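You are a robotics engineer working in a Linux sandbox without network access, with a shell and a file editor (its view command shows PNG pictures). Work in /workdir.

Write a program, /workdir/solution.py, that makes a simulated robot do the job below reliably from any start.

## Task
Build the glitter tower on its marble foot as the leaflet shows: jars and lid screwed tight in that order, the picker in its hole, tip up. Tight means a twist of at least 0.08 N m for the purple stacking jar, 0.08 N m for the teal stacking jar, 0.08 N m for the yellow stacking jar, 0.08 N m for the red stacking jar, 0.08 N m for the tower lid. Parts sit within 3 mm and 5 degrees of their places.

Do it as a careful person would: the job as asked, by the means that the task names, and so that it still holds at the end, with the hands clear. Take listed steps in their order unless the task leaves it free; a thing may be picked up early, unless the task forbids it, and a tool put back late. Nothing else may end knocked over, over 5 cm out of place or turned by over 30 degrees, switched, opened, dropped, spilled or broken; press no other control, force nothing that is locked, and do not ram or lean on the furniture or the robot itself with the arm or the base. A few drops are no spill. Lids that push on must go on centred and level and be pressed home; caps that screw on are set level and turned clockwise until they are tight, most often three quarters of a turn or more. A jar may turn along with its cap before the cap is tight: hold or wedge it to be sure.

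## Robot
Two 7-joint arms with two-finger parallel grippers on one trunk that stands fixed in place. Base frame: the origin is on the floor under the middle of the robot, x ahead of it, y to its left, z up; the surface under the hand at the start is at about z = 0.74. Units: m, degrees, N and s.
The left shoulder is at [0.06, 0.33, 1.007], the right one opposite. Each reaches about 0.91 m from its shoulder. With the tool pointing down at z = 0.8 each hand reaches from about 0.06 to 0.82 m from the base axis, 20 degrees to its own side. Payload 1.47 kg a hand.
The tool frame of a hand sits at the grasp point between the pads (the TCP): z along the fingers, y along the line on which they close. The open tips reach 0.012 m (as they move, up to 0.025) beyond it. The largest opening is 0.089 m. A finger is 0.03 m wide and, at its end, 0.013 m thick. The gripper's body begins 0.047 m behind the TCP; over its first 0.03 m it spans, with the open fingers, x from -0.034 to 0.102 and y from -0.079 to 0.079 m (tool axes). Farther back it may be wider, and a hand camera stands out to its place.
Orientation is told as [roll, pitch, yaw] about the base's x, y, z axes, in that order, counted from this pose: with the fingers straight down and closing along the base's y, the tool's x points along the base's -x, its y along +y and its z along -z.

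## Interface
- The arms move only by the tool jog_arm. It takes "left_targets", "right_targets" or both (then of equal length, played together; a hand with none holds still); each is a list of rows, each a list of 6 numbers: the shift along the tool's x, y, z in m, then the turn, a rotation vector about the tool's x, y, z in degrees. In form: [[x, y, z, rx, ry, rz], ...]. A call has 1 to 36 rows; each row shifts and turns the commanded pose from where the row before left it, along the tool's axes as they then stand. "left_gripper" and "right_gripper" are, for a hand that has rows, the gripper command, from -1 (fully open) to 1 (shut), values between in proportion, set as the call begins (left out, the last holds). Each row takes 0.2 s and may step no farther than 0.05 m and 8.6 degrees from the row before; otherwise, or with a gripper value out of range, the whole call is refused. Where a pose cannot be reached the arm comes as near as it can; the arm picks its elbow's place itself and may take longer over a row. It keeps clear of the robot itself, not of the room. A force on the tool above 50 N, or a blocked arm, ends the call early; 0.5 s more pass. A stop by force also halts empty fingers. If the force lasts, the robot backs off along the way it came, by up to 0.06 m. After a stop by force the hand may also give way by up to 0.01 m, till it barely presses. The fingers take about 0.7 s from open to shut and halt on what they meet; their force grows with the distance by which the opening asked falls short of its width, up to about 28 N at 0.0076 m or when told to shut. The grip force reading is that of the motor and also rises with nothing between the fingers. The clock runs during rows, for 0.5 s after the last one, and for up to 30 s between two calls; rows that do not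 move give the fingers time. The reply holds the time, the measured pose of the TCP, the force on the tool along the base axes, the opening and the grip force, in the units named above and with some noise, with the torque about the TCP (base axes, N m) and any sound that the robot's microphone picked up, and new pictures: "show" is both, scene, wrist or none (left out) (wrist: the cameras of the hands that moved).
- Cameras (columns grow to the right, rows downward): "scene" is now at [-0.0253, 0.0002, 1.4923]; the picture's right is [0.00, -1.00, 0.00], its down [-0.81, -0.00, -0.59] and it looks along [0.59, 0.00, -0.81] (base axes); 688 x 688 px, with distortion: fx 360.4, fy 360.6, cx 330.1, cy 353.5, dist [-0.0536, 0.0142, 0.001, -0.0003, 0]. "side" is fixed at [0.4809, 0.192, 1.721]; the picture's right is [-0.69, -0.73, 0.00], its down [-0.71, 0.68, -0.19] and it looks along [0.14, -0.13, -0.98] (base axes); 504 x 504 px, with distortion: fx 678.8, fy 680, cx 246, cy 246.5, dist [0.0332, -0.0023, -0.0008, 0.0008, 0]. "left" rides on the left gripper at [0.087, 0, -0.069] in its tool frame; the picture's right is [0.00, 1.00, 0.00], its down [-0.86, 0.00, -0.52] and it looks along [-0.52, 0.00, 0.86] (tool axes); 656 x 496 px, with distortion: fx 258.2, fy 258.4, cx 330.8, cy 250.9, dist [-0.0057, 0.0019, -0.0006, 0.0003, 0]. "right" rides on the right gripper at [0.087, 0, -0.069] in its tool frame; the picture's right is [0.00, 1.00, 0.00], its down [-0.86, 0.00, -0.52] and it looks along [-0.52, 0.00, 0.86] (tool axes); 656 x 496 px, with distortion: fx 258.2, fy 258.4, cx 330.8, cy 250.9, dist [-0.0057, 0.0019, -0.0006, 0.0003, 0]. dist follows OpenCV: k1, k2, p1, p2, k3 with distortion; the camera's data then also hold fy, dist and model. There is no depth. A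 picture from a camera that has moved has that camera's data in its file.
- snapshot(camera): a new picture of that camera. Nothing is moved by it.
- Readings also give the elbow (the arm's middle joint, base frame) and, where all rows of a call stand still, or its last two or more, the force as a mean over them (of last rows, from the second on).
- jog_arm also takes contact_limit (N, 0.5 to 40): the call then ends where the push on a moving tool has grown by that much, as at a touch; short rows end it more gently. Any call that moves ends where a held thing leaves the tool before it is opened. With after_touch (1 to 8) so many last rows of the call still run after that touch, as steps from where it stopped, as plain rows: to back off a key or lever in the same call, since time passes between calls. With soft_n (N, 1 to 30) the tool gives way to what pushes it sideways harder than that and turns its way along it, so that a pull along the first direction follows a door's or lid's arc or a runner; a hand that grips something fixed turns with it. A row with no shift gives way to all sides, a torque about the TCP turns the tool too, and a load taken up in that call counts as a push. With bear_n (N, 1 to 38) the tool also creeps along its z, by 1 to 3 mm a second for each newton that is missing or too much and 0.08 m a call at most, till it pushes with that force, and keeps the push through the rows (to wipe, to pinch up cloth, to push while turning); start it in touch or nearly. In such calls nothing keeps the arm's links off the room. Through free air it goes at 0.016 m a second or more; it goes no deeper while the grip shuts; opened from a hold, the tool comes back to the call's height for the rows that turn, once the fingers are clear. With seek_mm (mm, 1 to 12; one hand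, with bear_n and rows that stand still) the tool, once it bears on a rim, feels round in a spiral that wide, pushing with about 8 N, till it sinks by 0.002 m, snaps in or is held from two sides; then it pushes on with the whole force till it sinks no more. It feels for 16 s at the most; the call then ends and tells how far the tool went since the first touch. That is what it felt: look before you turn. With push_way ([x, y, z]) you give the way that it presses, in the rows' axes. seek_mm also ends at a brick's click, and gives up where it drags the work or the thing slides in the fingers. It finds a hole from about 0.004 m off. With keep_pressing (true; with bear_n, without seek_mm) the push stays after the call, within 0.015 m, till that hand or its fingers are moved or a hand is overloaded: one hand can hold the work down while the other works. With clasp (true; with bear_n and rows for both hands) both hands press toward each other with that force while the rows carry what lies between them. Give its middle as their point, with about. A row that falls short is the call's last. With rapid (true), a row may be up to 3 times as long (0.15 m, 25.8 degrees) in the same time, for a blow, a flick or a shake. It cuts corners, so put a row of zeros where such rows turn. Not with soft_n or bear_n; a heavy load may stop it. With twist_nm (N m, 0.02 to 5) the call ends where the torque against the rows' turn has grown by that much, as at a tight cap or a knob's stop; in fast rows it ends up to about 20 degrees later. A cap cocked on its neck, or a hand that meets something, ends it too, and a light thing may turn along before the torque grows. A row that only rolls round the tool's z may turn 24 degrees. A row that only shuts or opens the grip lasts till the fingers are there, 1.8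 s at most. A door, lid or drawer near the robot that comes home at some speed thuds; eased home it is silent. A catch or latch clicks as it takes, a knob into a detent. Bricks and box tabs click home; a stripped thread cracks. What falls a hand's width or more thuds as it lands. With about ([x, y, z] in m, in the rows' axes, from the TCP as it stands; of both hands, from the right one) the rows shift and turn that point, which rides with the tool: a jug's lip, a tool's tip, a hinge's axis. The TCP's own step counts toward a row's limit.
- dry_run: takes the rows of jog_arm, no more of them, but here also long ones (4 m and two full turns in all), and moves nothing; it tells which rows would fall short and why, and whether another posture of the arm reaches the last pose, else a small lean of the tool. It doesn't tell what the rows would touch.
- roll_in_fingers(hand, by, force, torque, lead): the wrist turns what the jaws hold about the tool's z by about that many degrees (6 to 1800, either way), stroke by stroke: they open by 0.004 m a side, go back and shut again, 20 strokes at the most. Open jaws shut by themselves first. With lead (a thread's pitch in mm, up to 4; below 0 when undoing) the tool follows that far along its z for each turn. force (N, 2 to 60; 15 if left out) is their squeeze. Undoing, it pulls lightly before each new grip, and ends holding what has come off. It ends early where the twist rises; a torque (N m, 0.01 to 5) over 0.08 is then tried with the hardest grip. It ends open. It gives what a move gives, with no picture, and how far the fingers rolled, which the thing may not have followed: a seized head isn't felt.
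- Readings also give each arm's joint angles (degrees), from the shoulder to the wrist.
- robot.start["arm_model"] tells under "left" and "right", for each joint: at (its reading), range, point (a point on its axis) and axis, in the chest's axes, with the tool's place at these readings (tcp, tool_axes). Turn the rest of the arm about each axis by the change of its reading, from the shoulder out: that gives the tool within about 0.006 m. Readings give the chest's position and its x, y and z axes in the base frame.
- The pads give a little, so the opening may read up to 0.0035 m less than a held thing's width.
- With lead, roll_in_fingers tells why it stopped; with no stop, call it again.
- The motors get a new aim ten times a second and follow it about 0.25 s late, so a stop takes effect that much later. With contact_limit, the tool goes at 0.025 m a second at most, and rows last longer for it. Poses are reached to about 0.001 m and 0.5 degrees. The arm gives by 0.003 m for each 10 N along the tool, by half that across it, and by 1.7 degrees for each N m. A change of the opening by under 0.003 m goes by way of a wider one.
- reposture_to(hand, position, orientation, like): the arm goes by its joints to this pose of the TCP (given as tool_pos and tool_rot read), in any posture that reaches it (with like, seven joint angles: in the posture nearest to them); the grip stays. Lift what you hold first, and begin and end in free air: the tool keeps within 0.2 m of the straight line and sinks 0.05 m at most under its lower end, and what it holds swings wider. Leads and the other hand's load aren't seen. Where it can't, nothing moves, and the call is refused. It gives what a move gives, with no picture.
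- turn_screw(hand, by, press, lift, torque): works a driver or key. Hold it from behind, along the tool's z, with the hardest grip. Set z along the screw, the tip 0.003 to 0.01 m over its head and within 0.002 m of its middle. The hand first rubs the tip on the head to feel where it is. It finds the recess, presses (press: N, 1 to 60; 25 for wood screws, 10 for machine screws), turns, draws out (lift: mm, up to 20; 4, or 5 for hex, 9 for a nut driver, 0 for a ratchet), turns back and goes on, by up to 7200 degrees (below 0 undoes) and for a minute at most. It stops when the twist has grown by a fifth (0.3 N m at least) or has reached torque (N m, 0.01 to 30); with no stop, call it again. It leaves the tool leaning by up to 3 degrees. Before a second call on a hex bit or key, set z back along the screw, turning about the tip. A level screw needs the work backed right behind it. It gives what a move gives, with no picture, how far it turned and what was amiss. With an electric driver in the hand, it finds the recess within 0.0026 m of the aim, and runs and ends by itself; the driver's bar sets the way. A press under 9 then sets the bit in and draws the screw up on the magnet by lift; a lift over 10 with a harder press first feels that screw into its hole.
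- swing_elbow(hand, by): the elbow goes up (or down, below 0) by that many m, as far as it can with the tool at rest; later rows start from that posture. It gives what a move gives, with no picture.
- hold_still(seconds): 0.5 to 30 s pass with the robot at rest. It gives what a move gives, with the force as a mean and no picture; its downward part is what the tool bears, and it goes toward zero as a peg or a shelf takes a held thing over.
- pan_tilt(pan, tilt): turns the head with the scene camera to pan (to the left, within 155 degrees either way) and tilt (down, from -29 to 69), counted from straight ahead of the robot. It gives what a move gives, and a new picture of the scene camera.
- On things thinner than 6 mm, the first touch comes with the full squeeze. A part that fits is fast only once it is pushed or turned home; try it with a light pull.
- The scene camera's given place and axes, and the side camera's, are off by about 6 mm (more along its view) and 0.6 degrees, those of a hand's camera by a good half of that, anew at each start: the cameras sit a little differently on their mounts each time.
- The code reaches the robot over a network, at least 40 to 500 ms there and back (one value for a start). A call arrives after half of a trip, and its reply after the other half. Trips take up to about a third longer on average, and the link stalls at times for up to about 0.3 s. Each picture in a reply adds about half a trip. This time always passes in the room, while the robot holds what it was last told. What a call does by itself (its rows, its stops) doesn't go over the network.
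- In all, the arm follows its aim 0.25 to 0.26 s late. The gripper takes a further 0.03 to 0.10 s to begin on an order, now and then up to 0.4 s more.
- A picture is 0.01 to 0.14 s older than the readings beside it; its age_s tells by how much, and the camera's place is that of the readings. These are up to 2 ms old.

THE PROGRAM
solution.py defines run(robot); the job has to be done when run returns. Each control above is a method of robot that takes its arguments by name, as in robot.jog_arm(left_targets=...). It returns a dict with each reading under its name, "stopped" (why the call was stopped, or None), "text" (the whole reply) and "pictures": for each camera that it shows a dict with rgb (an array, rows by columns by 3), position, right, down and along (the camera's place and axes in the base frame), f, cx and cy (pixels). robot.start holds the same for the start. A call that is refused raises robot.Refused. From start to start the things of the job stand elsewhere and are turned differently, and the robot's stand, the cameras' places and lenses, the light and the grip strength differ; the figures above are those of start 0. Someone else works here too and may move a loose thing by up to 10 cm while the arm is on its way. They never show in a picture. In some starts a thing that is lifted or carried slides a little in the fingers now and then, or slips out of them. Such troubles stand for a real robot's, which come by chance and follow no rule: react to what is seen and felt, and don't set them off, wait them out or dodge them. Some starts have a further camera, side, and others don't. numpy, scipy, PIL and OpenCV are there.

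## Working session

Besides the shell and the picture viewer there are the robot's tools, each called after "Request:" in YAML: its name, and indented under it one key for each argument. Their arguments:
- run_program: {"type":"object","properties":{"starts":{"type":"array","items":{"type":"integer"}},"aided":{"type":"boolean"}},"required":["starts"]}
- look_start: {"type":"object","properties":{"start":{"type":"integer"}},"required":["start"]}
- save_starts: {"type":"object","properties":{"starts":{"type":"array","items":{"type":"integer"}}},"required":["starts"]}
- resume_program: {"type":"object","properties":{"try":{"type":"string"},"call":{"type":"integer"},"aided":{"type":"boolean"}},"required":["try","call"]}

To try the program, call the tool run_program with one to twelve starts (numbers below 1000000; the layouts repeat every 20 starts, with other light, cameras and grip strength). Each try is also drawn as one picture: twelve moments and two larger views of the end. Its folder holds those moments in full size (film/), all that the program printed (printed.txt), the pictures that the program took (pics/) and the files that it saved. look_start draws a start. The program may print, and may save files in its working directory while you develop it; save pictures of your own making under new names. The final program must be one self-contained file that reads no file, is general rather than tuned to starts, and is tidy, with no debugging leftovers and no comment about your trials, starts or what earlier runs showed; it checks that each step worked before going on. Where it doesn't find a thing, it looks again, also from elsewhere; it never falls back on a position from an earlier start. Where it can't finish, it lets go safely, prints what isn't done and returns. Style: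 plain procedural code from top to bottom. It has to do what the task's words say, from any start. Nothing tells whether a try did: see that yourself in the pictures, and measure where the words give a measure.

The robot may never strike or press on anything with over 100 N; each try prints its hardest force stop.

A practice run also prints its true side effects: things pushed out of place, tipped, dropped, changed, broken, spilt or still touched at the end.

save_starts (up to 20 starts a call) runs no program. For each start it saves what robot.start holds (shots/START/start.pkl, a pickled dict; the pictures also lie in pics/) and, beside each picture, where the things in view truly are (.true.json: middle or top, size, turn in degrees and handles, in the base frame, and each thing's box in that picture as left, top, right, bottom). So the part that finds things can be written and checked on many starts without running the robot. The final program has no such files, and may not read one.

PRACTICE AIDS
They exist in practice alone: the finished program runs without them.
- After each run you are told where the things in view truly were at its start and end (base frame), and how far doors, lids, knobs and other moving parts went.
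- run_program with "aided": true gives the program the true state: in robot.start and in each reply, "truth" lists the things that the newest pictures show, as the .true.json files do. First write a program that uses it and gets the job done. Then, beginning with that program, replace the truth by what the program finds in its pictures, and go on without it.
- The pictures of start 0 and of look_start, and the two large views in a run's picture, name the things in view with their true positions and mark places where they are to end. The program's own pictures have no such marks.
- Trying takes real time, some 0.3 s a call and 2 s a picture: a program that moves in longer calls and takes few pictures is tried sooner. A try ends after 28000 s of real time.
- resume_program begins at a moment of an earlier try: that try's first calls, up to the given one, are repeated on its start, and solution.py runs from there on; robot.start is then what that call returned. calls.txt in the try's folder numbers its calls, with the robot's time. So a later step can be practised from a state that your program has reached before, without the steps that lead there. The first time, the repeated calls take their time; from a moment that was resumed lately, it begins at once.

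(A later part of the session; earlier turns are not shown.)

```bash
cd /workdir; sed -n 420,900p dev/main.py
```

```text
        if gap(one, other) < 0.004 and room_at(one[:2]) > 0.015 and all(gap(one, place) > 0.03 for place in parts.values()):
            return lift(one[:2], TABLE + JAR_HEIGHT / 2), np.array([0, 0, -1.0])
    cells, masks = lift(MAP, TABLE + RADIUS), [band_mask(view, name) for view in views]
    solid = np.min([sample(view, 1 - view["green"], cells, 1.0) for view in views], axis=0) * cv2.erode(maps["top"], np.ones((5, 5)))
    for other in set(parts) & set(STACK):
        solid *= part_distance(other, parts[other], MAP) > 0.01
    seen = np.median([cv2.GaussianBlur(sample(view, mask, cells), (0, 0), 3) for view, mask in zip(views, masks)], axis=0)
    seen *= cv2.GaussianBlur(solid, (0, 0), 2)
    peaks = np.argwhere((seen == cv2.dilate(seen, np.ones((9, 9)))) & (seen > 0.002))
    guesses = [cells[peak] for peak in sorted(map(tuple, peaks), key=lambda peak: -seen[peak])[:5]]
    guesses += [lift(on_foot(SOCKET_X), tower_top(len(built)) + 0.01)] if built else []
    score, middle, axis = max((fit_fallen(views, masks, name, guess) for guess in guesses), key=lambda fit: fit[0], default=(0, None, None))
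    if score < 0.45:
        return None
    if name == "lid" and abs(axis[2]) > 0.85:
        middle[2] += LID_HEIGHT / 2 - extent(name, axis[2])
        upside_down = sum(hollow(view, middle, middle[2] + LID_HEIGHT / 2) for view in views) >= 2
        axis = np.array([0, 0, -1.0 if upside_down else 1.0])
    return middle, axis


def find_fallen_picker(views, near):
    """The middle of the picker's shaft and the way from there to one end, from the space that has its colour in all views; or None."""
    plane = grid(np.repeat(near[:2], 2) + [-0.2, 0.2, -0.2, 0.2], 0.002)
    cells = np.array([lift(plane, z) for z in np.arange(TABLE - 0.006, TABLE + 0.1, 0.002)])
    seen = np.min([sample(view, colour_mask(view, "picker"), cells.reshape(-1, *cells.shape[2:])) for view in views], axis=0)
    possible = (room_at(plane) > -0.01) & (np.linalg.norm(plane - on_foot(SOCKET_X), axis=-1) > RADIUS + 0.002)
    labels, _ = ndimage.label((seen.reshape(cells.shape[:3]) > 0.4) & possible, np.ones((3, 3, 3)))
    points = cells[labels == np.bincount(labels[labels > 0], minlength=2)[1:].argmax() + 1]
    if len(points) < 200:
        return None
    middle = points.mean(0)
    _, spread, directions = np.linalg.svd(points - middle, full_matrices=False)
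    return (middle, directions[0] * np.percentile((points - middle) @ directions[0], 95)) if spread[0] > 2 * spread[1] else None


def calibrate(views):
    """Correct each camera's mount so that its sightings of the jars agree with all others; gives whether there were enough."""
    cameras = sorted({view["camera"] for view in views})
    marks, newest, sightings = [], {}, []
    for view in views:
        eye, axes = camera_frame(view)
        for name in STACK[:-1]:
            place = find_round(view, name)
            if place is None:
                continue
            if name not in newest or gap(place, marks[newest[name]]) > 0.04:
                newest[name] = len(marks)
                marks.append(place[:2])
            ray = (lift(place[:2], TABLE + JAR_HEIGHT - 0.0005) - eye) @ axes
            sightings.append((cameras.index(view["camera"]), newest[name], view["place"], view["axes"], ray[:2] / ray[2]))
    if len(sightings) < 8:
        return False
    camera, mark, places, axes, rays = (np.array(column) for column in zip(*sightings))

    def misses(x):
        fixes, points = x[:6 * len(cameras)].reshape(-1, 6), x[6 * len(cameras):].reshape(-1, 2)
        local = np.einsum("ni,nij->nj", lift(points[mark], TABLE + JAR_HEIGHT - 0.0005) - places, axes) - fixes[camera, :3]
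        local = Rotation.from_rotvec(fixes[camera, 3:]).apply(local, inverse=True)
        return np.r_[((local[:, :2] / local[:, 2:] - rays) / 0.0007).ravel(), (fixes / np.repeat([0.006, 0.012], 3)).ravel()]

    solution = least_squares(misses, np.r_[np.zeros(6 * len(cameras)), np.ravel(marks)], loss="soft_l1", x_scale=0.001).x
    mounts.update(zip(cameras, solution[:6 * len(cameras)].reshape(-1, 6)))
    return True


# ---------------------------------------------------------------- free room
MAP_STEP = 0.005
MAP = grid(AREA, MAP_STEP)


def part_distance(name, place, xy):
    """Distance on the table's plane from points to a part (the picker with its rest)."""
    local = turned(xy - place[:2], -place[2])
    if name == "foot":
        return box_distance(local, FOOT_HALF)
    if name == "picker":
        return box_distance(local - [0.057, 0], [0.058, 0.016])
    return np.linalg.norm(local, axis=-1) - RADIUS


def update_maps(view):
    """Note the bare table in a view. What stands on it or behind it, and is no part of the job, is an obstacle."""
    table = maps.setdefault("table", np.zeros(MAP.shape[:2], np.uint8))
    table |= cv2.morphologyEx((sample(view, view["green"], lift(MAP, TABLE)) > 0.6).astype(np.uint8), cv2.MORPH_OPEN, np.ones((5, 5)))
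    known = table.copy()
    for name, place in parts.items():
        known |= part_distance(name, place, MAP) < 0.025
    _, labels, stats, _ = cv2.connectedComponentsWithStats(known)
    outline = cv2.findNonZero((labels == 1 + stats[1:, cv2.CC_STAT_AREA].argmax()).astype(np.uint8))
    behind_robot = np.int32([[[0, -40]], [[MAP.shape[1], -40]]])
    top, top_and_front = (cv2.fillConvexPoly(np.zeros_like(known), cv2.convexHull(points), 1)
                          for points in (outline, np.vstack([outline, behind_robot])))
    free = cv2.morphologyEx(known | (top_and_front - top), cv2.MORPH_CLOSE, np.ones((5, 5)))
    maps["top"] = top
    maps["room"] = MAP_STEP * (cv2.distanceTransform(free, cv2.DIST_L2, 5) - cv2.distanceTransform(1 - free, cv2.DIST_L2, 5))


def room_at(xy):
    cell = np.clip(np.round((xy - MAP[0, 0]) / MAP_STEP).astype(int), 0, np.array(MAP.shape[:2]) - 1)
    return maps["room"][cell[..., 0], cell[..., 1]]


def observe(view):
    """Update all loose parts that a view shows, and give their names."""
    found = {name: find(view, name) for name in ["picker"] + STACK[len(built):] + ([] if built else ["foot"])}
    found = {name: place for name, place in found.items() if place is not None}
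    parts.update(found)
    update_maps(view)
    return set(found)


def gripper_points(opening):
    """Points on the fingers, their links, the body, the camera and the wrist, in the tool's frame."""
    half = opening / 2
    boxes = [(0.015, -0.015, half + 0.013, half, 0.024, 0), (0.015, -0.015, half + 0.022, half, 0, -0.02),
             (0.02, -0.02, half + 0.035, half, -0.02, -0.07), (0.036, -0.036, 0.05, 0, -0.047, -0.15),
             (0.105, 0.036, 0.03, 0, -0.047, -0.1), (0.045, -0.045, 0.045, 0, -0.15, -0.2), (0.05, -0.13, 0.06, 0, -0.2, -0.29)]
    points = np.vstack([np.stack(np.meshgrid(*(np.linspace(a, b, 2 + int((a - b) / 0.015)) for a, b in zip(box[::2], box[1::2]))), -1).reshape(-1, 3)
                        for box in boxes])
    return np.vstack([points, points * [1, -1, 1]])


def clearance(pose, shape, ignore=None, levels=None):
    """The least distance from the gripper at a pose to the parts, a tower of so many levels and all else on the table."""
    points = pose[:3] + shape @ tool_axes(pose).T
    xy, z = points[:, :2], points[:, 2]
    least = np.min(room_at(xy) + 0.4 * np.maximum(z - TABLE - 0.03, 0))  # the leaflet leans back
    solids = [(part_distance(name, place, xy), FOOT_TOP if name in ("foot", "picker") else TABLE + height(name))
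              for name, place in parts.items() if name != ignore]
    levels = len(built) if levels is None else levels
    if levels and ignore != "tower":
        solids.append((np.linalg.norm(xy - on_foot(SOCKET_X), axis=1) - RADIUS, tower_top(levels)))
    for beside, top in solids:
        least = min(least, np.min(np.where((beside > 0) & (z > top), np.hypot(beside, z - top), np.maximum(beside, z - top))))
    return least


# ---------------------------------------------------------------- moving
def tool_axes(pose):
    return Rotation.from_euler("xyz", pose[3:], degrees=True).as_matrix() * [-1, 1, -1]


def tool(hand):
    return np.array([*state[hand + "_tool_pos"], *state[hand + "_tool_rot"]], float)


def at_height(pose, z):
    return np.array([pose[0], pose[1], z, *pose[3:]])


def bearing(hand, xy):
    return np.degrees(np.arctan2(xy[1] - SHOULDER[hand][1], xy[0] - SHOULDER[hand][0]))


def wrist_roll(hand, pose):
    """The last joint's angle at a pose; it is zero with the hand's camera turned away from the shoulder."""
    return wrap(SIDE[hand] * (pose[5] - bearing(hand, pose)) - 175)


def stretch(hand, pose):
    """Distance from shoulder to wrist at a pose; the straight arm spans 0.649 m."""
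    local = (SHOULDER[hand] - pose[:3]) @ tool_axes(pose) + [0, 0, 0.247]
    return np.hypot(np.hypot(local[0], local[1]) - 0.076, local[2])


def within_reach(hand, pose):
    pose = np.array(pose, float)
    while stretch(hand, pose) > 0.641:
        pose[:2] -= 0.002 * unit(np.radians(bearing(hand, pose)))
    return pose


def aim(hand):
    """The commanded pose. The arm comes to rest up to a millimetre from it, so it is reckoned rather than read."""
    return aims[hand][0].copy() if hand in aims else tool(hand)


def miss(hand, goal):
    """How far the tool is from a pose, a degree counting as a millimetre."""
    error = np.array(goal, float) - tool(hand)
    return max(np.linalg.norm(error[:3]), np.linalg.norm(wrap(error[3:])) / 1000)


def jog(hand, rows, opening=None, **options):
    """Play rows, in as many calls as they need; gives why they were stopped, or None."""
    if opening is not None:
        options[hand + "_gripper"] = 1 - 2 * opening / FULL_OPENING
    for first in range(0, len(rows), 36):
        state.update(robot.jog_arm(**{hand + "_targets": rows[first:first + 36]}, **options))
        if state["stopped"]:
            break
    if "bear_n" in options:
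        aims.pop(hand, None)
    return state["stopped"]


def yaw_change(hand, goal):
    """The turn to a pose's yaw, the way round that the last joint allows."""
    start = aim(hand)
    joint = state[hand + "_joint angles"][6] - SIDE[hand] * (bearing(hand, goal) - bearing(hand, start))
    return min(wrap(goal[5] - start[5]) + np.array([-360, 0, 360]), key=lambda turn: abs(joint + SIDE[hand] * turn))


def move(hand, goal, step=0.03, **options):
    """Go straight to a pose, easing in and out; gives why it was stopped, or None."""
    start = aim(hand)
    change = np.array(goal, float) - start
    change[3:] = wrap(change[3:])
    if abs(change[5]) > 20 or gap(start, goal) > 0.05:
        change[5] = yaw_change(hand, goal)
    count = int(max(np.linalg.norm(change[:3]) / step, np.linalg.norm(change[3:]) / 5.2)) + 1
    share = np.linspace(0, 1, count + 1)
    if "contact_limit" not in options:
        share = share * share * (3 - 2 * share)
    poses = start + share[:, None] * change
    rows = [[*map(float, (b[:3] - a[:3]) @ tool_axes(a)), *map(float, Rotation.from_matrix(tool_axes(a).T @ tool_axes(b)).as_rotvec(degrees=True))]
            for a, b in zip(poses, poses[1:])]
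    stopped = jog(hand, rows, **options)
    reached, doubt = poses[-1], aims.pop(hand, (None, np.ones(6)))[1]
    if stopped:
        reached = start + change * ((tool(hand) - start)[:3] @ change[:3]) / max(change[:3] @ change[:3], 1e-9)
    if miss(hand, reached) < 0.003:
        # Each reading in free air improves the reckoning; doubt counts in a reading's own variance.
        error = tool(hand) - reached
        error[3:] = wrap(error[3:])
        doubt = doubt + 0.01 + np.repeat([doubt[3] * np.sum(change[:3] ** 2) / 0.13 ** 2, 0], 3)
        gain = doubt / (doubt + 1) * (not stopped and np.linalg.norm(state[hand + "_contact_force"]) < 2)
        aims[hand] = (reached + gain * error, doubt * (1 - gain))
    return stopped


def roll(hand, degrees):
    """Turn the tool about its own axis, clockwise as seen from behind if above zero; gives why it was stopped, or None."""
    count, (pose, doubt) = int(abs(degrees) / 20) + 1, aims.pop(hand, (tool(hand), np.ones(6)))
    if not jog(hand, [[0, 0, 0, 0, 0, float(degrees) / count]] * count):
        axes = tool_axes(pose) @ Rotation.from_euler("z", degrees, degrees=True).as_matrix()
        aims[hand] = (np.r_[pose[:3], Rotation.from_matrix(axes * [-1, 1, -1]).as_euler("xyz", degrees=True)], doubt)
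    return state["stopped"]


def reposture(hand, pose, like=None):
    """Go to a pose by the joints, into the given posture or that with the elbow up."""
    like = like or [-SIDE[hand] * bearing(hand, pose), 15, 0, 110, 0, 65, wrist_roll(hand, pose)]
    aims.pop(hand, None)
    try:
        state.update(robot.reposture_to(hand=hand, position=[float(v) for v in pose[:3]],
                                        orientation=[float(v) for v in wrap(np.array(pose[3:], float))], like=[float(v) for v in like]))
    except robot.Refused:
        move(hand, pose)


def safe_height():
    return max(0.85, tower_top(len(built)) + (0.11 if built == STACK else 0.055))  # the picker sticks out farther


def rise(hand):
    """Go up till the hand and its load clear all the parts."""
    pose = aim(hand)
    if pose[2] < 0.81 and stretch(hand, at_height(pose, safe_height())) > 0.641 and move(hand, at_height(pose, 0.815)):
        return state["stopped"]
    return move(hand, within_reach(hand, at_height(pose, safe_height()))) if pose[2] < safe_height() - 0.005 else None


def parked(hand):
    return gap(tool(hand), PARK[hand]) < 0.02


def park(hand):
    if not parked(hand):
        rise(hand)
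        if tool(hand)[2] < 1.0:
            move(hand, within_reach(hand, at_height(tool(hand), 1.0)))
        reposture(hand, np.array(PARK[hand], float))


def carry(hand, goal):
    """Take a load low over the loose parts toward a pose, as far as there is room; gives why it was stopped, or None."""
    start, end = (within_reach(hand, at_height(pose, CARRY_HEIGHT)) for pose in (aim(hand), goal))
    path = start + np.linspace(0, 1, 40)[:, None] * np.r_[(end - start)[:5], yaw_change(hand, end)]
    shape = np.vstack([gripper_points(0), gripper_points(2 * RADIUS)])
    rooms = np.array([clearance(pose, shape) for pose in path])
    count = np.argmin(np.r_[rooms > np.clip(rooms[0] - 0.001, 0.004, 0.012), False])
    return move(hand, start) or move(hand, path[count - 1]) if count > 4 else None


def travel(hand, goal, opening=None):
    """Go to a pose over the top of all the parts, with the other arm out of the way; gives why it was stopped, or None."""
    park("right" if hand == "left" else "left")
    goal = within_reach(hand, goal)
    over = within_reach(hand, at_height(goal, max(goal[2], safe_height())))
    if parked(hand):
        reposture(hand, within_reach(hand, at_height(over, 1.02)))
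    elif loaded(hand) and built != STACK and tool(hand)[2] < CARRY_HEIGHT - 0.01 and carry(hand, goal):
        return state["stopped"]
    if miss(hand, goal) < 0.02 or miss(hand, at_height(goal, tool(hand)[2])) < 0.005:
        return move(hand, goal, opening=opening)
    if rise(hand):
        return state["stopped"]
    # The last joint turns quickly by itself, so it does most of a long turn beforehand.
    turn = yaw_change(hand, over) - (bearing(hand, over) - bearing(hand, aim(hand)))
    if abs(turn) > 45 and np.abs(aim(hand)[3:5]).max() < 2 and roll(hand, -turn) or move(hand, over, opening=opening):
        return state["stopped"]
    if miss(hand, over) > 0.008 or abs(state[hand + "_joint angles"][2]) > 70:
        reposture(hand, over)
    if miss(hand, over) > 0.008:
        return "the arm fell short"
    return move(hand, goal) if miss(hand, goal) > 0.003 else None


def grip(hand, opening):
    jog(hand, STILL * 3, opening)
    return state[hand + "_grip_width"]


def holding(hand, diameter):
    return -0.0045 < state[hand + "_grip_width"] - diameter < 0.002 and state[hand + "_gripper_force"] > 5


def loaded(hand):
    return state[hand + "_grip_width"] > 0.004 and state[hand + "_gripper_force"] > 5


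def lower(hand, z, force, step=0.0012):
    """Go down slowly till the hand touches or is at this height; gives whether it touched."""
    return bool(move(hand, at_height(aim(hand), z), step, contact_limit=force))


def release(hand, opening):
    """Take the push off the load, then open."""
    jog(hand, STILL * 4, bear_n=1)
    grip(hand, opening)


# ---------------------------------------------------------------- finding the parts
def survey():
    for hand in ("right", "left"):
        park(hand)
    views = [make_view("scene", robot.pan_tilt(pan=6, tilt=48)["pictures"]["scene"])]
    observe(views[0])
    for hand in ("right", "left"):
        jars = [parts[name] for name in STACK[:-1] if name in parts] or [np.array([0.55, 0.05])]
        spot = min(jars, key=lambda place: abs(gap(place, SHOULDER[hand]) - 0.6))
        for turn, back in ((60, 0), (140, 0.08), (220, 0), (300, 0.08)):
            xy = spot[:2] - back * unit(np.radians(bearing(hand, spot)))
            travel(hand, [*xy, 0.89, 0, 0, bearing(hand, spot) + SIDE[hand] * turn], FULL_OPENING)
            views.append(look(hand))
    spots = list(SEARCH_SPOTS)
    while not calibrate(views):
        if not spots:
            raise Stuck("the jars were not found")
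        views += look_around(spots.pop(0))
    maps.clear()
    parts.clear()
    for name in ["foot", "picker"] + STACK:
        places = [place for place in (find(view, name) for view in views) if place is not None]
        if places:
            ends = np.array([place[:2] + 0.1 * unit(place[2]) for place in places])
            apart = np.linalg.norm(ends[:, None] - ends, axis=2)
            parts[name] = places[np.flatnonzero(apart[apart.sum(1).argmin()] < 0.12)[-1]]  # the newest that agrees with most
    for view in views:
        update_maps(view)
    for name in ["foot", "picker"] + STACK:
        if name not in parts:
            search(name, SEARCH_SPOTS[0])


def look_around(xy):
    """Slanting views of a place from three sides."""
    views, shape = [], gripper_points(FULL_OPENING)
    for turn in sorted((60, 180, 300), reverse=state["left_joint angles"][6] > 0):
        yaw = bearing("left", xy) + turn
        poses = [within_reach("left", [*(xy[:2] - back * unit(np.radians(yaw))), 0.95, 0, 0, yaw]) for back in (0.08, 0.04, 0, -0.04, -0.08)]
        travel("left", max(poses, key=lambda pose: min(clearance(pose, shape), 0.005)), FULL_OPENING)
        views.append(look("left"))
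    return views


def search(name, near):
    """Look for a part near a place, then all over the table. If it has fallen over, put it down properly."""
    spots, laid = [near, *SEARCH_SPOTS], np.zeros(3)
    for _ in range(14):
        parts.pop(name, None)
        if not spots:
            break
        spot = spots.pop(0)
        views = look_around(spot)
        heights = PICKER_HEIGHTS if name == "picker" else [None]
        places = [place for place in (find(view, name, z) for z in heights for view in views) if place is not None]
        pairs = [(one, other) for one, other in combinations(places, 2)
                 if gap(one, other) < 0.005 and np.cos(one[2] - other[2]) > 0.9 and np.array_equal(one[3:], other[3:])]
        if pairs:
            parts[name] = min(pairs, key=lambda pair: gap(*pair))[1]
            observe(views[-1])
            return
        fallen = find_fallen(views, name) if name in STACK else find_fallen_picker(views, spot) if name == "picker" and built else None
        if fallen and gap(fallen[0], spot) > 0.06:
            spots.insert(0, fallen[0])
        elif fallen and name == "picker":
            spots.insert(0, relay_picker(*fallen))
        elif fallen:
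            # On its side a part looks much the same both ways round, so the way it was laid down counts for more.
            middle, axis = fallen
            spot, laid = tumble(name, middle, -axis if abs(axis[2]) < 0.5 and axis @ laid < -0.5 else axis)
            spots.insert(0, spot)
        elif places and gap(places[-1], spot) > 0.06:
            spots.insert(0, places[-1])
    raise Stuck(f"the {name} part was not found in a state to be taken")


# ---------------------------------------------------------------- taking and moving parts
def finger_drop(pitch):
    """How far below the TCP the lowest corner of a nearly shut finger is."""
    return 0.024 * np.cos(np.radians(pitch)) + 0.015 * np.sin(np.radians(abs(pitch)))


def best_pose(hand, xy, tips_z, pitches, opening, ignore, levels=None, wish=0):
    """The hand's pose over xy, with its fingertips at tips_z, that best keeps clear and at ease; and its clearance.

    The wish is for the last joint's angle.
    """
    shape, best = gripper_points(opening), (-np.inf, None, -1.0)
    for pitch, turn in product(pitches, range(-160, 161, 10)):
        pose = np.array([*xy[:2], tips_z + finger_drop(pitch), 0, pitch, bearing(hand, xy) + SIDE[hand] * (turn + 175)])
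        reach = stretch(hand, at_height(pose, pose[2] + 0.045))
        if reach > 0.638 or pitch > 25 and abs(turn) > 40:
            continue
        room = clearance(pose, shape, ignore, levels)
        strain = 0.0002 * pitch + 0.00004 * abs(turn - wish) + 0.0003 * max(abs(turn) - 130, 0) + 0.2 * max(reach - 0.615, 0)
        merit = min(room, 0.02) + 2 * min(room, 0.008) - strain
        if merit > best[0]:
            best = (merit, pose, room)
    return best[1:]


def tips_above_bottom(name):
    return {"black": FOOT_TOP - SOCKET_FLOOR + 0.002, "lid": 0.003}.get(name, 0.005)


def grasp_pose(hand, name, pitches, levels=None):
    wish = STROKE_START if levels else 0
    return best_pose(hand, parts[name], TABLE + tips_above_bottom(name), pitches, JAR_OPENING, name, levels, wish)


def grasp(hand, name, pose, base):
    """Close the hand on an upright jar or lid that stands near a pose, at this height.

    Gives where its bottom's middle is in the tool's frame, or None.
    """
    move(hand, at_height(pose, pose[2] + 0.035))
    place = fit_round(look(hand), name, pose, base)
    if place is None or gap(place, pose) > 0.003 or move(hand, np.r_[place[:2], pose[2:]], 0.004, contact_limit=6):
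        return None
    grip(hand, 0)
    if not holding(hand, 2 * RADIUS):
        grip(hand, JAR_OPENING)
        return None
    pose = tool(hand)
    return (lift(place[:2], base) - pose[:3]) @ tool_axes(pose) * [1, 0, 1]


def take(hand, name, pose):
    """Grip a jar or the lid on the table. Gives where its bottom's middle is in the tool's frame, or None."""
    if travel(hand, at_height(pose, pose[2] + 0.045), JAR_OPENING):
        return None
    if name not in observe(look(hand)):
        search(name, pose)
        return None
    if gap(parts[name], pose) > 0.012 or clearance(np.r_[parts[name][:2], pose[2:]], gripper_points(JAR_OPENING), name) < 0.001:
        return None
    held = grasp(hand, name, np.r_[parts[name][:2], pose[2:]], TABLE)
    if held is not None:
        del parts[name]
    return held


def free_pose(hand, pitch, taker, margin):
    """The hand's pose over a bare place of the table, where the taker can get at a part straight from above."""
    bare = cv2.distanceTransform(maps["table"], cv2.DIST_L2, 5) * MAP_STEP
    for name, place in parts.items():
        bare = np.minimum(bare, part_distance(name, place, MAP))
```

```bash
cd /workdir; sed -n 900,1368p dev/main.py; cat dev/debug.py; cat dev/build.sh; cat dev/x3.py
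```

```text
        bare = np.minimum(bare, part_distance(name, place, MAP))
    if built:
        bare = np.minimum(bare, np.linalg.norm(MAP - on_foot(SOCKET_X), axis=-1) - 0.065)
    reach = {side: np.linalg.norm(MAP - SHOULDER[side][:2], axis=-1) for side in SIDE}
    merit = np.minimum(bare, margin) - 0.03 * np.linalg.norm(MAP - tool(hand)[:2], axis=-1)
    merit[(reach[taker] > 0.66) | (np.minimum(reach[taker], reach[hand]) < 0.45) | (reach[hand] > 0.72)] = -1
    choices = []
    for _ in range(15):
        cell = np.unravel_index(merit.argmax(), merit.shape)
        pose, room = best_pose(hand, MAP[cell], TABLE + 0.003, [pitch], JAR_OPENING, None, wish=wrist_roll(hand, tool(hand)))
        choices.append((min(room, 0.012, bare[cell] - 0.03), pose))
        merit[np.linalg.norm(MAP - MAP[cell], axis=-1) < 0.035] = -1
    return max(choices, key=lambda choice: choice[0])[1]


def put_down(hand, pitch, taker="left", margin=0.07):
    """Put what the hand holds, if it still does, on a free place of the table. Gives where the hand let go."""
    for _ in range(3):
        if loaded(hand) and not travel(hand, at_height(free_pose(hand, pitch, taker, margin), TABLE + 0.055)):
            lower(hand, TABLE + 0.012, 3, 0.002)
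            break
    pose = aim(hand)
    grip(hand, JAR_OPENING)
    move(hand, pose - np.r_[0.03 * tool_axes(pose)[:, 2], 0, 0, 0])
    return pose[:2] + 0.015 * tool_axes(pose)[:2, 2]


def tumble(name, middle, axis):
    """Take a fallen part across its axis, turn it toward upright by up to a quarter turn and put it on a free place.

    Gives where to look for it next, and how its axis should lie there.
    """
    opening, best = 0.066, (-np.inf, None, None, None)
    shape, pitches = gripper_points(opening), np.arange(PITCH_RANGE[0], PITCH_RANGE[1] + 1, 10)
    for hand, pitch, turn, higher in product(SIDE, pitches[:-2], range(-160, 161, 10), (0, 0.006, 0.012)):
        pose = np.array([0, 0, 0, 0, pitch, bearing(hand, middle) + SIDE[hand] * (turn + 175)], float)
        askew = abs(axis @ tool_axes(pose)[:, 1])
        pose[:3] = middle - 0.008 * tool_axes(pose)[:, 2]
        pose[2] = max(pose[2], TABLE + 0.002 + finger_drop(pitch)) + higher
        if 0.3 < askew < 0.97 or stretch(hand, at_height(pose, pose[2] + 0.045)) > 0.638 or pitch > 25 and abs(turn) > 40:
            continue
        # The tilts at which it could be let go: best is upright, next best on its side, else it is only moved.
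        lean = np.degrees(np.arctan2(-axis[:2] @ unit(np.radians(pose[5])), axis[2]))
        tilts = np.abs(wrap(lean + pitch - pitches))
        costs = np.minimum(np.where(tilts < 35, 0.2 * tilts, 99), np.where(np.abs(tilts - 90) < 15, 40 + np.abs(tilts - 90), 99))
        costs = (costs if askew < 0.3 else 99) + 0.01 * np.abs(pitches)
        room = clearance(pose, shape)
        merit = 500 * min(room, 0.012) - costs.min() - 20 * min(askew, 1 - askew) - 0.02 * abs(pitch) - 1000 * higher - 3 * (hand == "right")
        if room > 0.002 and merit > best[0]:
            best = (merit, hand, pose, pitches[costs.argmin()])
    _, hand, pose, pitch = best
    if hand is None:
        raise Stuck(f"the fallen {name} part can't be reached")
    if travel(hand, at_height(pose, pose[2] + 0.045), opening) or move(hand, pose, 0.004, contact_limit=5):
        return middle, axis
    grip(hand, 0)
    return put_down(hand, pitch), tool_axes(tool(hand)) @ (axis @ tool_axes(pose))


def bring_near(name):
    """Move a part that the left hand can't take from above to a free place where it can."""
    for hand in ("left", "right"):
        pose, room = grasp_pose(hand, name, range(0, 46, 5))
        if room > 0.003:
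            if take(hand, name, pose) is not None:
                put_aside(hand, name, pose[4])
            return
    raise Stuck(f"the {name} part can't be reached")


def put_aside(hand, name, pitch):
    """Stand the held part on a free place; if it has left the hand on the way, look for it."""
    spot = put_down(hand, pitch)
    if tool(hand)[2] < TABLE + 0.08:
        parts[name] = np.r_[spot, 0]
    else:
        search(name, spot)


def foot_excess():
    """By how much the foot is too far off for the left arm to work on it from above."""
    return max(gap(on_foot(SOCKET_X), SHOULDER["left"]) - 0.68, gap(on_foot(HOLE_X), SHOULDER["left"]) - 0.70)


def bring_foot_near():
    """Hook the shut fingers into the socket and draw the foot closer, if the arm can't work on it from above."""
    for _ in range(6):
        socket, excess = on_foot(SOCKET_X), foot_excess()
        if excess <= 0:
            return
        pose, room = best_pose("left", socket, FOOT_TOP - 0.006, range(20, 41, 5), 0, "tower")
        if pose is None:
            break
        pose[5] = bearing("left", socket) + 180
        travel("left", at_height(pose, pose[2] + 0.025), 0)
        if "foot" not in observe(look("left")):
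            search("foot", socket)
        if gap(on_foot(SOCKET_X), socket) > 0.003:
            continue
        move("left", at_height(pose, pose[2] + 0.01))
        if lower("left", pose[2], 5):
            continue
        pull = unit(np.radians(pose[5])) * (excess + 0.032)
        move("left", np.r_[pose[:2] + pull, pose[2:]], 0.004, contact_limit=25)
        move("left", np.r_[tool("left")[:2] - 0.004 * unit(np.radians(pose[5])), pose[2:]])
        rise("left")
        if "foot" not in observe(look("left")):
            search("foot", socket)
    raise Stuck("the foot is out of reach")


# ---------------------------------------------------------------- building
def turning_range(axis, z):
    """The yaws at which a clockwise stroke over the tower begins and ends."""
    shape = gripper_points(JAR_OPENING)
    yaws = bearing("left", axis) + 175 + np.arange(STROKE_START, -STROKE_START - 1, -15)
    rooms = np.array([clearance(np.array([*axis[:2], z, 0, 0, yaw]), shape, "tower") for yaw in yaws])
    free = np.r_[False, rooms >= min(0.004, np.median(rooms)), False]
    first, last = max(np.flatnonzero(free[1:] != free[:-1]).reshape(-1, 2), key=np.ptp)
    return yaws[first], yaws[last - 1]


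def find_axis(view):
    """Correct the foot's place by the socket or the top of the tower; gives whether that was seen."""
    if not built:
        place = find(view, "foot")
        if place is not None:
            parts["foot"] = place
        return place is not None
    place = find_round(view, built[-1], seat(len(built) - 1), on_foot(SOCKET_X))
    if place is not None:
        parts["foot"][:2] += place[:2] - on_foot(SOCKET_X)
    return place is not None


def feel_in(pose, step, deepest, force, entered):
    """Lower the load from a pose till it touches, then from a little to each side, till it has entered."""
    for probe in PROBES:
        above = pose + np.r_[tool_axes(pose)[:, :2] @ probe * step, 0, 0, 0]
        if miss("left", above) > 0.001:
            move("left", above, 0.012)
        touched = lower("left", deepest, force)
        if touched and loaded("left") and entered():
            return True
        move("left", at_height(aim("left"), pose[2]), 0.012)
        if not touched or not loaded("left"):
            break
    return False


def twist(degrees, **options):
    """Turn the held part; gives whether the torque ended that."""
    count = int(abs(degrees) / 15) + 1
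    aims.pop("left", None)
    return "torque" in (jog("left", STILL * 2 + [[0, 0, 0, 0, 0, float(degrees) / count]] * count, **options) or "")


def sinks_by_thread(degrees):
    """Turn the held part under a light push; gives whether it went down or up as on a thread."""
    start = tool("left")[2]
    twist(degrees, bear_n=8, twist_nm=0.3)
    return (start - tool("left")[2]) / degrees > 0.45 * THREAD_DEPTH / THREAD_TURN and loaded("left")


def thread_takes(stroke):
    """Turn the held part on the neck, part of the way back and on again. If it doesn't follow the thread, turn it free."""
    turned_on = 0
    for degrees in (stroke, -stroke / 2, stroke / 2):
        turned_on += degrees
        if not sinks_by_thread(degrees):
            twist(-turned_on - 20, bear_n=8, twist_nm=0.3)
            jog("left", STILL * 4, bear_n=1)
            return False
    return True


def set_on(name, held):
    """Carry the held part over, and lower it into the socket or start it on the top jar's thread. Gives whether that worked."""
    level, gripped = len(built), look("left")
    for _ in range(5):
        axis = on_foot(SOCKET_X)
        if not built and foot_excess() > 0:
            return False
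        first, last = turning_range(axis, seat(level) + held[2]) if built else [bearing("left", axis) + 180] * 2
        if travel("left", [*axis, tower_top(level) + held[2] + 0.05, 0, 0, first]) or not holding("left", 2 * RADIUS):
            return False
        view = look("left")
        if has_slid(gripped, view) or not find_axis(view):
            return False
        if gap(on_foot(SOCKET_X), axis) > 0.008:
            continue
        rim = tower_top(level) + held[2]
        pose = np.array([*on_foot(SOCKET_X), rim + 0.005, 0, 0, first])
        pose[:2] -= (tool_axes(pose) @ held)[:2]
        if move("left", pose, 0.006, contact_limit=5) or not holding("left", 2 * RADIUS):
            return False
        view = look("left")
        if has_slid(gripped, view):
            return False
        if built:
            return feel_in(pose, 0.0013, rim - 0.009, 3, lambda: thread_takes(first - last))
        place = fit_foot(view, parts["foot"])
        if place is not None and gap(place, parts["foot"]) < 0.003:
            return feel_in(pose, 0.0017, rim - 0.015, 6, lambda: tool("left")[2] < rim - 0.0055)
    return False


def start_where_it_fell(name):
    """If the part has slipped out right over its place and stands there, grip it again. Gives whether it is in or started."""
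    axis, base = on_foot(SOCKET_X), seat(len(built)) + THREAD_DEPTH * bool(built)
    if loaded("left") or gap(tool("left"), axis) > 0.03:
        return False
    z = base + finger_drop(0) + tips_above_bottom(name)
    first, last = turning_range(axis, z)
    travel("left", [*axis, z + 0.06, 0, 0, first], JAR_OPENING)
    place = fit_round(look("left"), name, axis, base)
    if place is None or gap(place, axis) > (0.004 if built else 0.008):
        return False
    held = grasp("left", name, np.array([*place[:2], z, 0, 0, first]), base)
    return held is not None and (thread_takes(first - last) if built else set_on(name, held))


def press(force):
    """Push down on the held part, in steps that don't overshoot, and keep the hand from drifting sideways as it does."""
    start = tool("left")
    for _ in range(6):
        missing = force - state["left_contact_force"][2]
        if missing < 2 or tool("left")[2] < start[2] - 0.002:
            return
        shift = np.r_[0.7 * (start - tool("left"))[:2], -missing / 2800] @ tool_axes(start)
        jog("left", [[*map(float, shift / 3), 0, 0, 0]] * 3 + STILL * 2)


def screw_down(name):
    """Run the started part down its thread, then tighten it. The push on it keeps the tower from turning along."""
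    axis, z = on_foot(SOCKET_X), seat(len(built)) + finger_drop(0) + tips_above_bottom(name)
    first, last = turning_range(axis, z)
    done = first - last
    for _ in range(9):
        release("left", JAR_OPENING)
        roll("left", -yaw_change("left", [*axis, 0, 0, 0, first]))
        move("left", [*axis, z + 0.001 + THREAD_DEPTH * max(0, 1 - done / THREAD_TURN), 0, 0, first])
        grip("left", 0)
        if not holding("left", 2 * RADIUS):
            break
        if done < THREAD_TURN:
            twist(first - last, bear_n=8, twist_nm=0.3)
        else:
            press(22)
            # Fingers that have slid down onto the jar below would feel its drag instead of the thread.
            if twist(first - last, twist_nm=TIGHT) and tool("left")[2] > z - tips_above_bottom(name) + 0.0005:
                return
        done += first - last
    release("left", JAR_OPENING)
    raise Stuck(f"the {name} part did not get tight")


def check_top():
    """Make sure that the last part stands where it belongs."""
    for turn in (None, 120, 240, 60):
        axis = on_foot(SOCKET_X)
        yaw = aim("left")[5] if turn is None else bearing("left", axis) + turn
        travel("left", [*axis, tower_top(len(built)) + 0.07, 0, 0, yaw])
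        if find_axis(look("left")):
            return
    raise Stuck(f"the {built[-1]} part is not on the tower")


def make_takeable(name, level):
    """See that the left hand will be able to take a part from above when the tower has so many levels."""
    for _ in range(8):
        pose, room = grasp_pose("left", name, [0], level)
        if room > 0.003:
            return pose
        bring_near(name)
    raise Stuck(f"the {name} part could not be brought within reach")


def add_level(name):
    for _ in range(12):
        if not built:
            bring_foot_near()
        held = take("left", name, make_takeable(name, len(built)))
        if held is None:
            continue
        if set_on(name, held) or start_where_it_fell(name):
            if built:
                screw_down(name)
            release("left", JAR_OPENING)
            built.append(name)
            check_top()
            return
        refused = loaded("left")
        put_aside("left", name, 0)
        if refused and not built:
            search("foot", parts["foot"])
    raise Stuck(f"the {name} part could not be set on")


# ---------------------------------------------------------------- the picker
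def pinch_picker(hand, pose):
    """Go down to a pose, or nearly, and close the hand; gives whether it holds the picker."""
    if move(hand, pose, 0.004, contact_limit=5) and tool(hand)[2] > pose[2] + 0.006:
        return False
    grip(hand, 0)
    if not holding(hand, 2 * PICKER_RADIUS):
        grip(hand, PICKER_OPENING)
        return False
    parts.pop("picker", None)
    return True


def relay_picker(middle, half):
    """Take the picker across its shaft in any way that has room, and lay it where the right hand can take it.

    Gives where to look for it next.
    """
    shape, best = gripper_points(PICKER_OPENING), (-np.inf, None, None)
    heading, shifts = np.degrees(np.arctan2(half[1], half[0])), np.linspace(-1, 1, 9)
    for hand, pitch, askew, flip, shift, depth in product(SIDE, range(-30, 46, 15), (0, -20, 20), (0, 180), shifts, (0.001, 0.003, 0.007)):
        pose, point = np.array([0, 0, 0, 0, pitch, heading + flip + askew], float), middle + shift * half
        pose[:2] = (point - tool_axes(pose) @ [-0.012 * np.sign(pitch), 0, 0.024])[:2]
        pose[2] = max(point[2] - depth, TABLE + 0.0015) + finger_drop(pitch)
        if abs(wrist_roll(hand, pose)) > (40 if pitch > 25 else 160) or stretch(hand, at_height(pose, pose[2] + 0.04)) > 0.638:
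            continue
        room = clearance(at_height(pose, pose[2] + 0.008), shape, "picker")
        merit = min(room, 0.008) + 0.5 * depth - 0.002 * abs(shift) - 0.00005 * (abs(pitch) + abs(askew))
        if merit > best[0] and clearance(pose, shape, "picker") > 0.001:
            best = (merit, hand, pose)
    _, hand, pose = best
    if hand is None:
        raise Stuck("the picker can't be reached")
    if travel(hand, at_height(pose, pose[2] + 0.04), PICKER_OPENING) or not pinch_picker(hand, pose):
        return middle
    return put_down(hand, pose[4], "right", 0.09)


def picker_pose():
    """The right hand's pose across the picker's shaft, with the camera toward its butt."""
    place = parts["picker"]
    pose = np.array([*(place[:2] + 0.04 * unit(place[2])), max(place[3] + 0.017, TABLE + 0.0255), 0, 0, np.degrees(place[2])])
    pose[5] += wrist_roll("right", pose) - np.clip(wrist_roll("right", pose), -165, 165)
    return pose


def take_picker():
    """Pick the picker up in the right hand. Gives how far ahead of the TCP it lies, or None."""
    pose, (_, _, heading, z) = picker_pose(), parts["picker"]
    if stretch("right", at_height(pose, pose[2] + 0.04)) > 0.641 or clearance(pose, gripper_points(PICKER_OPENING), "picker") < 0.002:
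        search("picker", relay_picker(lift(pose[:2], z), lift(0.01 * unit(heading), 0)))
        return None
    if travel("right", at_height(pose, pose[2] + 0.04), PICKER_OPENING):
        return None
    if "picker" in observe(look("right")):
        if miss("right", at_height(picker_pose(), pose[2] + 0.04)) > 0.004:
            return None
        if pinch_picker("right", picker_pose()):
            return tool("right")[2] - z
    search("picker", pose)
    return None


def hand_over(reach):
    """Pass the picker, which lies so far ahead of the right TCP, to the left hand, butt forward along the fingers.

    Gives whether the left hand holds it.
    """
    offer = np.array([0.5, -0.02, 1.0, 0, -45, 90])
    if rise("right") or move("right", np.r_[offer[:3], aim("right")[3:]]):
        return False
    reposture("right", offer, [34, 5, -12, 125, 55, 51, 76])
    if not holding("right", 2 * PICKER_RADIUS):
        return False
    pose = tool("right")
    tipward, ahead = -tool_axes(pose)[:, 0], tool_axes(pose)[:, 2]
    meet = np.array([*(pose[:3] + reach * ahead + 0.046 * tipward), 45, 0, 180])
    grip("left", 0.04)
    reposture("left", meet + np.r_[0.07 * tipward, 0, 0, 0], [40, 5, -10, 120, 55, 48, -5])
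    move("left", meet, 0.004, contact_limit=5)
    grip("left", 0)
    grip("right", 0.04)
    move("right", aim("right") - np.r_[0.06 * ahead, 0, 0, 0])
    park("right")
    return holding("left", 2 * PICKER_RADIUS)


def insert_picker():
    """Lower the picker into its hole, with the hand's thin side toward the tower. Gives whether it went in."""
    pose = np.array([*on_foot(HOLE_X), FOOT_TOP + 0.11, 0, 0, np.degrees(parts["foot"][2]) + 180])
    pose[5] += np.clip(wrist_roll("left", pose), -150, 150) - wrist_roll("left", pose)
    if move("left", [*aim("left")[:2], 1.03, 0, 0, 180]) or travel("left", at_height(pose, 1.03)) or move("left", pose):
        return False
    for shift in (0.008, -0.008, 0):
        hole = find_hole(look("left"))
        if hole is not None:
            break
        move("left", pose + np.r_[shift * tool_axes(pose)[:, 1], 0, 0, 0])
    else:
        return False
    axis = on_foot(SOCKET_X)
    heading = np.arctan2(*(hole - axis)[::-1])
    parts["foot"] = np.r_[axis - SOCKET_X * unit(heading), heading]
    # A touch on the foot beside the hole tells how far the picker sticks out of the fingers.
    pose[:2] = hole
    move("left", pose + np.r_[0.012 * tool_axes(pose)[:, 1], 0, 0, 0])
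    if not lower("left", FOOT_TOP + 0.06, 3, 0.002) or not loaded("left"):
        return False
    rim = tool("left")[2]
    move("left", at_height(aim("left"), rim + 0.003))
    return feel_in(at_height(pose, rim + 0.003), 0.0015, rim - 0.024, 4, lambda: tool("left")[2] < rim - 0.008)


def picker_stands():
    """Whether the picker's shaft is seen rising from the hole."""
    move("left", at_height(aim("left"), 0.93))
    view, across = look("left"), on_foot(HOLE_X) + np.outer(np.linspace(-0.004, 0.004, 5), tool_axes(aim("left"))[:2, 1])
    shaft = lift(np.tile(across, (8, 1, 1)), FOOT_TOP + np.linspace(0.02, 0.05, 8)[:, None])
    return sample(view, colour_mask(view, "picker"), shaft).max(1).mean() > 0.6


def stand_picker():
    for _ in range(14):
        reach = take_picker()
        if reach is None:
            continue
        if hand_over(reach) and any(loaded("left") and insert_picker() for _ in range(2)):
            release("left", PICKER_OPENING)
        if not loaded("left") and gap(tool("left"), on_foot(HOLE_X)) < 0.02 and picker_stands():
            return
        hand = "left" if loaded("left") or parked("right") else "right"
        spot = put_down(hand, PITCH_RANGE[1] if hand == "left" else 0, "right", 0.09) if loaded(hand) else tool(hand)
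        check_top()
        search("picker", spot)
    raise Stuck("the picker is not in its hole")


# ---------------------------------------------------------------- the job
def build():
    bring_foot_near()
    for level, name in enumerate(STACK):
        make_takeable(name, level)
    for name in STACK:
        add_level(name)
    stand_picker()


def let_go():
    """Put down what the hands still hold and take them clear."""
    for hand in sorted(SIDE, key=loaded, reverse=True):
        if loaded(hand) and gap(tool(hand), on_foot(SOCKET_X)) < 0.01 and tool(hand)[2] < tower_top(len(built)) + 0.04:
            release(hand, JAR_OPENING)
        elif loaded(hand):
            put_down(hand, PITCH_RANGE[1] if hand == "left" and built == STACK else 0)
        park(hand)


def run(given_robot):
    global robot
    robot = given_robot
    for store in (state, parts, built, aims, mounts, table_rgb, maps):
        store.clear()
    state.update(robot.start)
    try:
        survey()
        build()
        print("Done: the tower is screwed together and the picker stands in its hole.")
    except (Stuck, robot.Refused) as reason:
        print(f"Not done: {', '.join(STACK[len(built):] + ['picker'])} not in place, because {reason}.")
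    let_go()


# ================= debug hooks (development only)
import pickle, functools, time as _time
_last = {}
_STORES = ('parts', 'built', 'aims', 'mounts', 'table_rgb', 'maps')
def _fmt(v):
    if isinstance(v, np.ndarray): return '[' + ' '.join('%.4f' % x if abs(x) < 2 else '%.0f' % x for x in v.ravel()[:8]) + ']'
    if isinstance(v, (tuple, list)): return '(' + ','.join(_fmt(x) for x in v[:6]) + ')'
    if isinstance(v, dict): return '{..}'
    if isinstance(v, float): return '%.4f' % v
    return str(v)[:70]
_log = open('trace.txt', 'w')
_depth = [0]
def _say(*a):
    _log.write('%6.1f #%d ' % (state.get('time_s', 0), _calls[0]) + '  ' * _depth[0] + ' '.join(map(str, a)) + '\n'); _log.flush()
def _trace(f):
    @functools.wraps(f)
    def g(*a, **k):
        if f.__name__ in ('add_level', 'stand_picker', 'bring_foot_near', 'search'):
            pickle.dump({n: globals()[n] for n in _STORES}, open('state_%d.pkl' % _calls[0], 'wb'))
        _say('>', f.__name__, *map(_fmt, a), *('%s=%s' % (n, _fmt(v)) for n, v in k.items())); _depth[0] += 1
        try: r = f(*a, **k)
        finally: _depth[0] -= 1
        _say('<', f.__name__, _fmt(r)); return r
    return g
def _result(f):
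    @functools.wraps(f)
    def g(*a, **k):
        r = f(*a, **k)
        if not _quiet[0]: _say('=', f.__name__, *map(_fmt, a), '->', _fmt(r))
        return r
    return g
_quiet = [0]
def _mute(f):
    @functools.wraps(f)
    def g(*a, **k):
        _quiet[0] += 1
        try: r = f(*a, **k)
        finally: _quiet[0] -= 1
        if f.__name__ == 'observe': _say('= observe', ' '.join('%s%s' % (n, _fmt(parts[n]) if n in parts else '') for n in sorted(r)))
        if f.__name__ == 'calibrate': _say('= mounts', {c: (m[:3] * 1000).round(1).tolist() + np.degrees(m[3:]).round(2).tolist() for c, m in mounts.items()})
        return r
    return g
_calls = [0]
class _Spy:
    def __init__(s, r): s._r = r; s.start = r.start; s.Refused = r.Refused
    def __getattr__(s, n):
        def f(**k):
            try: r = getattr(s._r, n)(**k)
            except s.Refused as e:
                _say('REFUSED', n, e); raise
            _calls[0] += 1
            h = k.get('hand') or ('left' if 'left_targets' in k else 'right' if 'right_targets' in k else None)
            o = {a: (round(b, 2) if isinstance(b, float) else b) for a, b in k.items() if 'targets' not in a and a not in ('hand', 'position', 'orientation', 'like')}
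            t = ''
            if h:
                t = '%s n%d %s r%s F%s T%s w%s g%s q%s' % (h[0], len(k.get(h + '_targets', [])), r[h + '_tool_pos'], r[h + '_tool_rot'], r[h + '_contact_force'], r[h + '_torque'], r[h + '_grip_width'], r[h + '_gripper_force'], [round(x) for x in r[h + '_joint angles']])
                t = t.replace(', ', ',')
            x = [l[:200] for l in r['text'].split('\n') if l and not l.startswith(('time_s', 'left_', 'right_', 'chest', 'head pan', 'left joints', 'right joints', 'truth', 'taken', 'stopped: None'))] if h else []
            _say(n[:4], t, o or '', *(['!!'] + x if x else []))
            if 'truth' in r and n == 'snapshot':
                T = r['truth']; T = T['things'] if isinstance(T, dict) else T
                for x in T:
                    v = (x['centre'], x.get('tilt'), x.get('yaw'))
                    if _last.get(x['name']) != v and 'leaflet' not in x['name'] and 'switch' not in x['name']:
                        _last[x['name']] = v; _say('   TRUE', x['name'], *v)
            return r
        return f
for _n in ('survey search take bring_near bring_foot_near set_on screw_down add_level stand_picker park take_picker hand_over insert_picker put_down feel_in let_go check_top tumble put_aside thread_takes press start_where_it_fell relay_picker carry').split():
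    if _n in globals(): globals()[_n] = _trace(globals()[_n])
for _n in 'fit_round fit_foot find_axis grasp_pose free_pose has_slid sinks_by_thread find_hole find_fallen find_fallen_picker picker_stands'.split():
    if _n in globals(): globals()[_n] = _result(globals()[_n])
for _n in 'observe calibrate'.split(): globals()[_n] = _mute(globals()[_n])
_run = run
def run(r):
    t = _time.time(); c = _time.process_time()
    try: _run(_Spy(r))
    finally:
        print('cpu', round(_time.time() - t), round(_time.process_time() - c), 'built', len(built))
        if 'room' in maps: cv2.imwrite('room.png', cv2.resize(np.dstack([np.clip(128 + maps['room'] * 1500, 0, 255), maps['table'] * 200, (maps['room'] < 0) * 255]).astype(np.uint8)[::-1, ::-1], None, fx=2, fy=2))
#!/bin/sh
cd /workdir && cat dev/main.py dev/debug.py $1 > solution.py && python3 -m py_compile solution.py

# ---- experiment: let go of the load on purpose at random moments, to exercise the recovery
_move, _rng, _left = move, [], {'jar': 3, 'picker': 2}
def move(hand, goal, step=0.03, **o):
    if not _rng: _rng.append(np.random.default_rng(int(1e4 * abs(robot.start['left_tool_pos'][1])) + _SEED))
    kind = 'picker' if built == STACK else 'jar'
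    both = loaded('left') and loaded('right')
    if loaded(hand) and not both and 'contact_limit' not in o and _left[kind] and miss(hand, goal) > 0.015 and _rng[0].random() < _P[kind]:
        _left[kind] -= 1
        start = aim(hand); change = np.array(goal, float) - start; change[3:] = wrap(change[3:])
        f = _rng[0].uniform(0.2, 0.9)
        _move(hand, start + f * change)
        _say('DROP', kind, len(built), tool(hand))
        w = state[hand + '_grip_width']
        _move(hand, start + min(1, f + 0.15) * change, opening=w + 0.012); grip(hand, 0)
        state['stopped'] = 'dropped on purpose'
        return state['stopped']
    return _move(hand, goal, step, **o)
_SEED, _P = 2, {'jar': 0.1, 'picker': 0.22}
```

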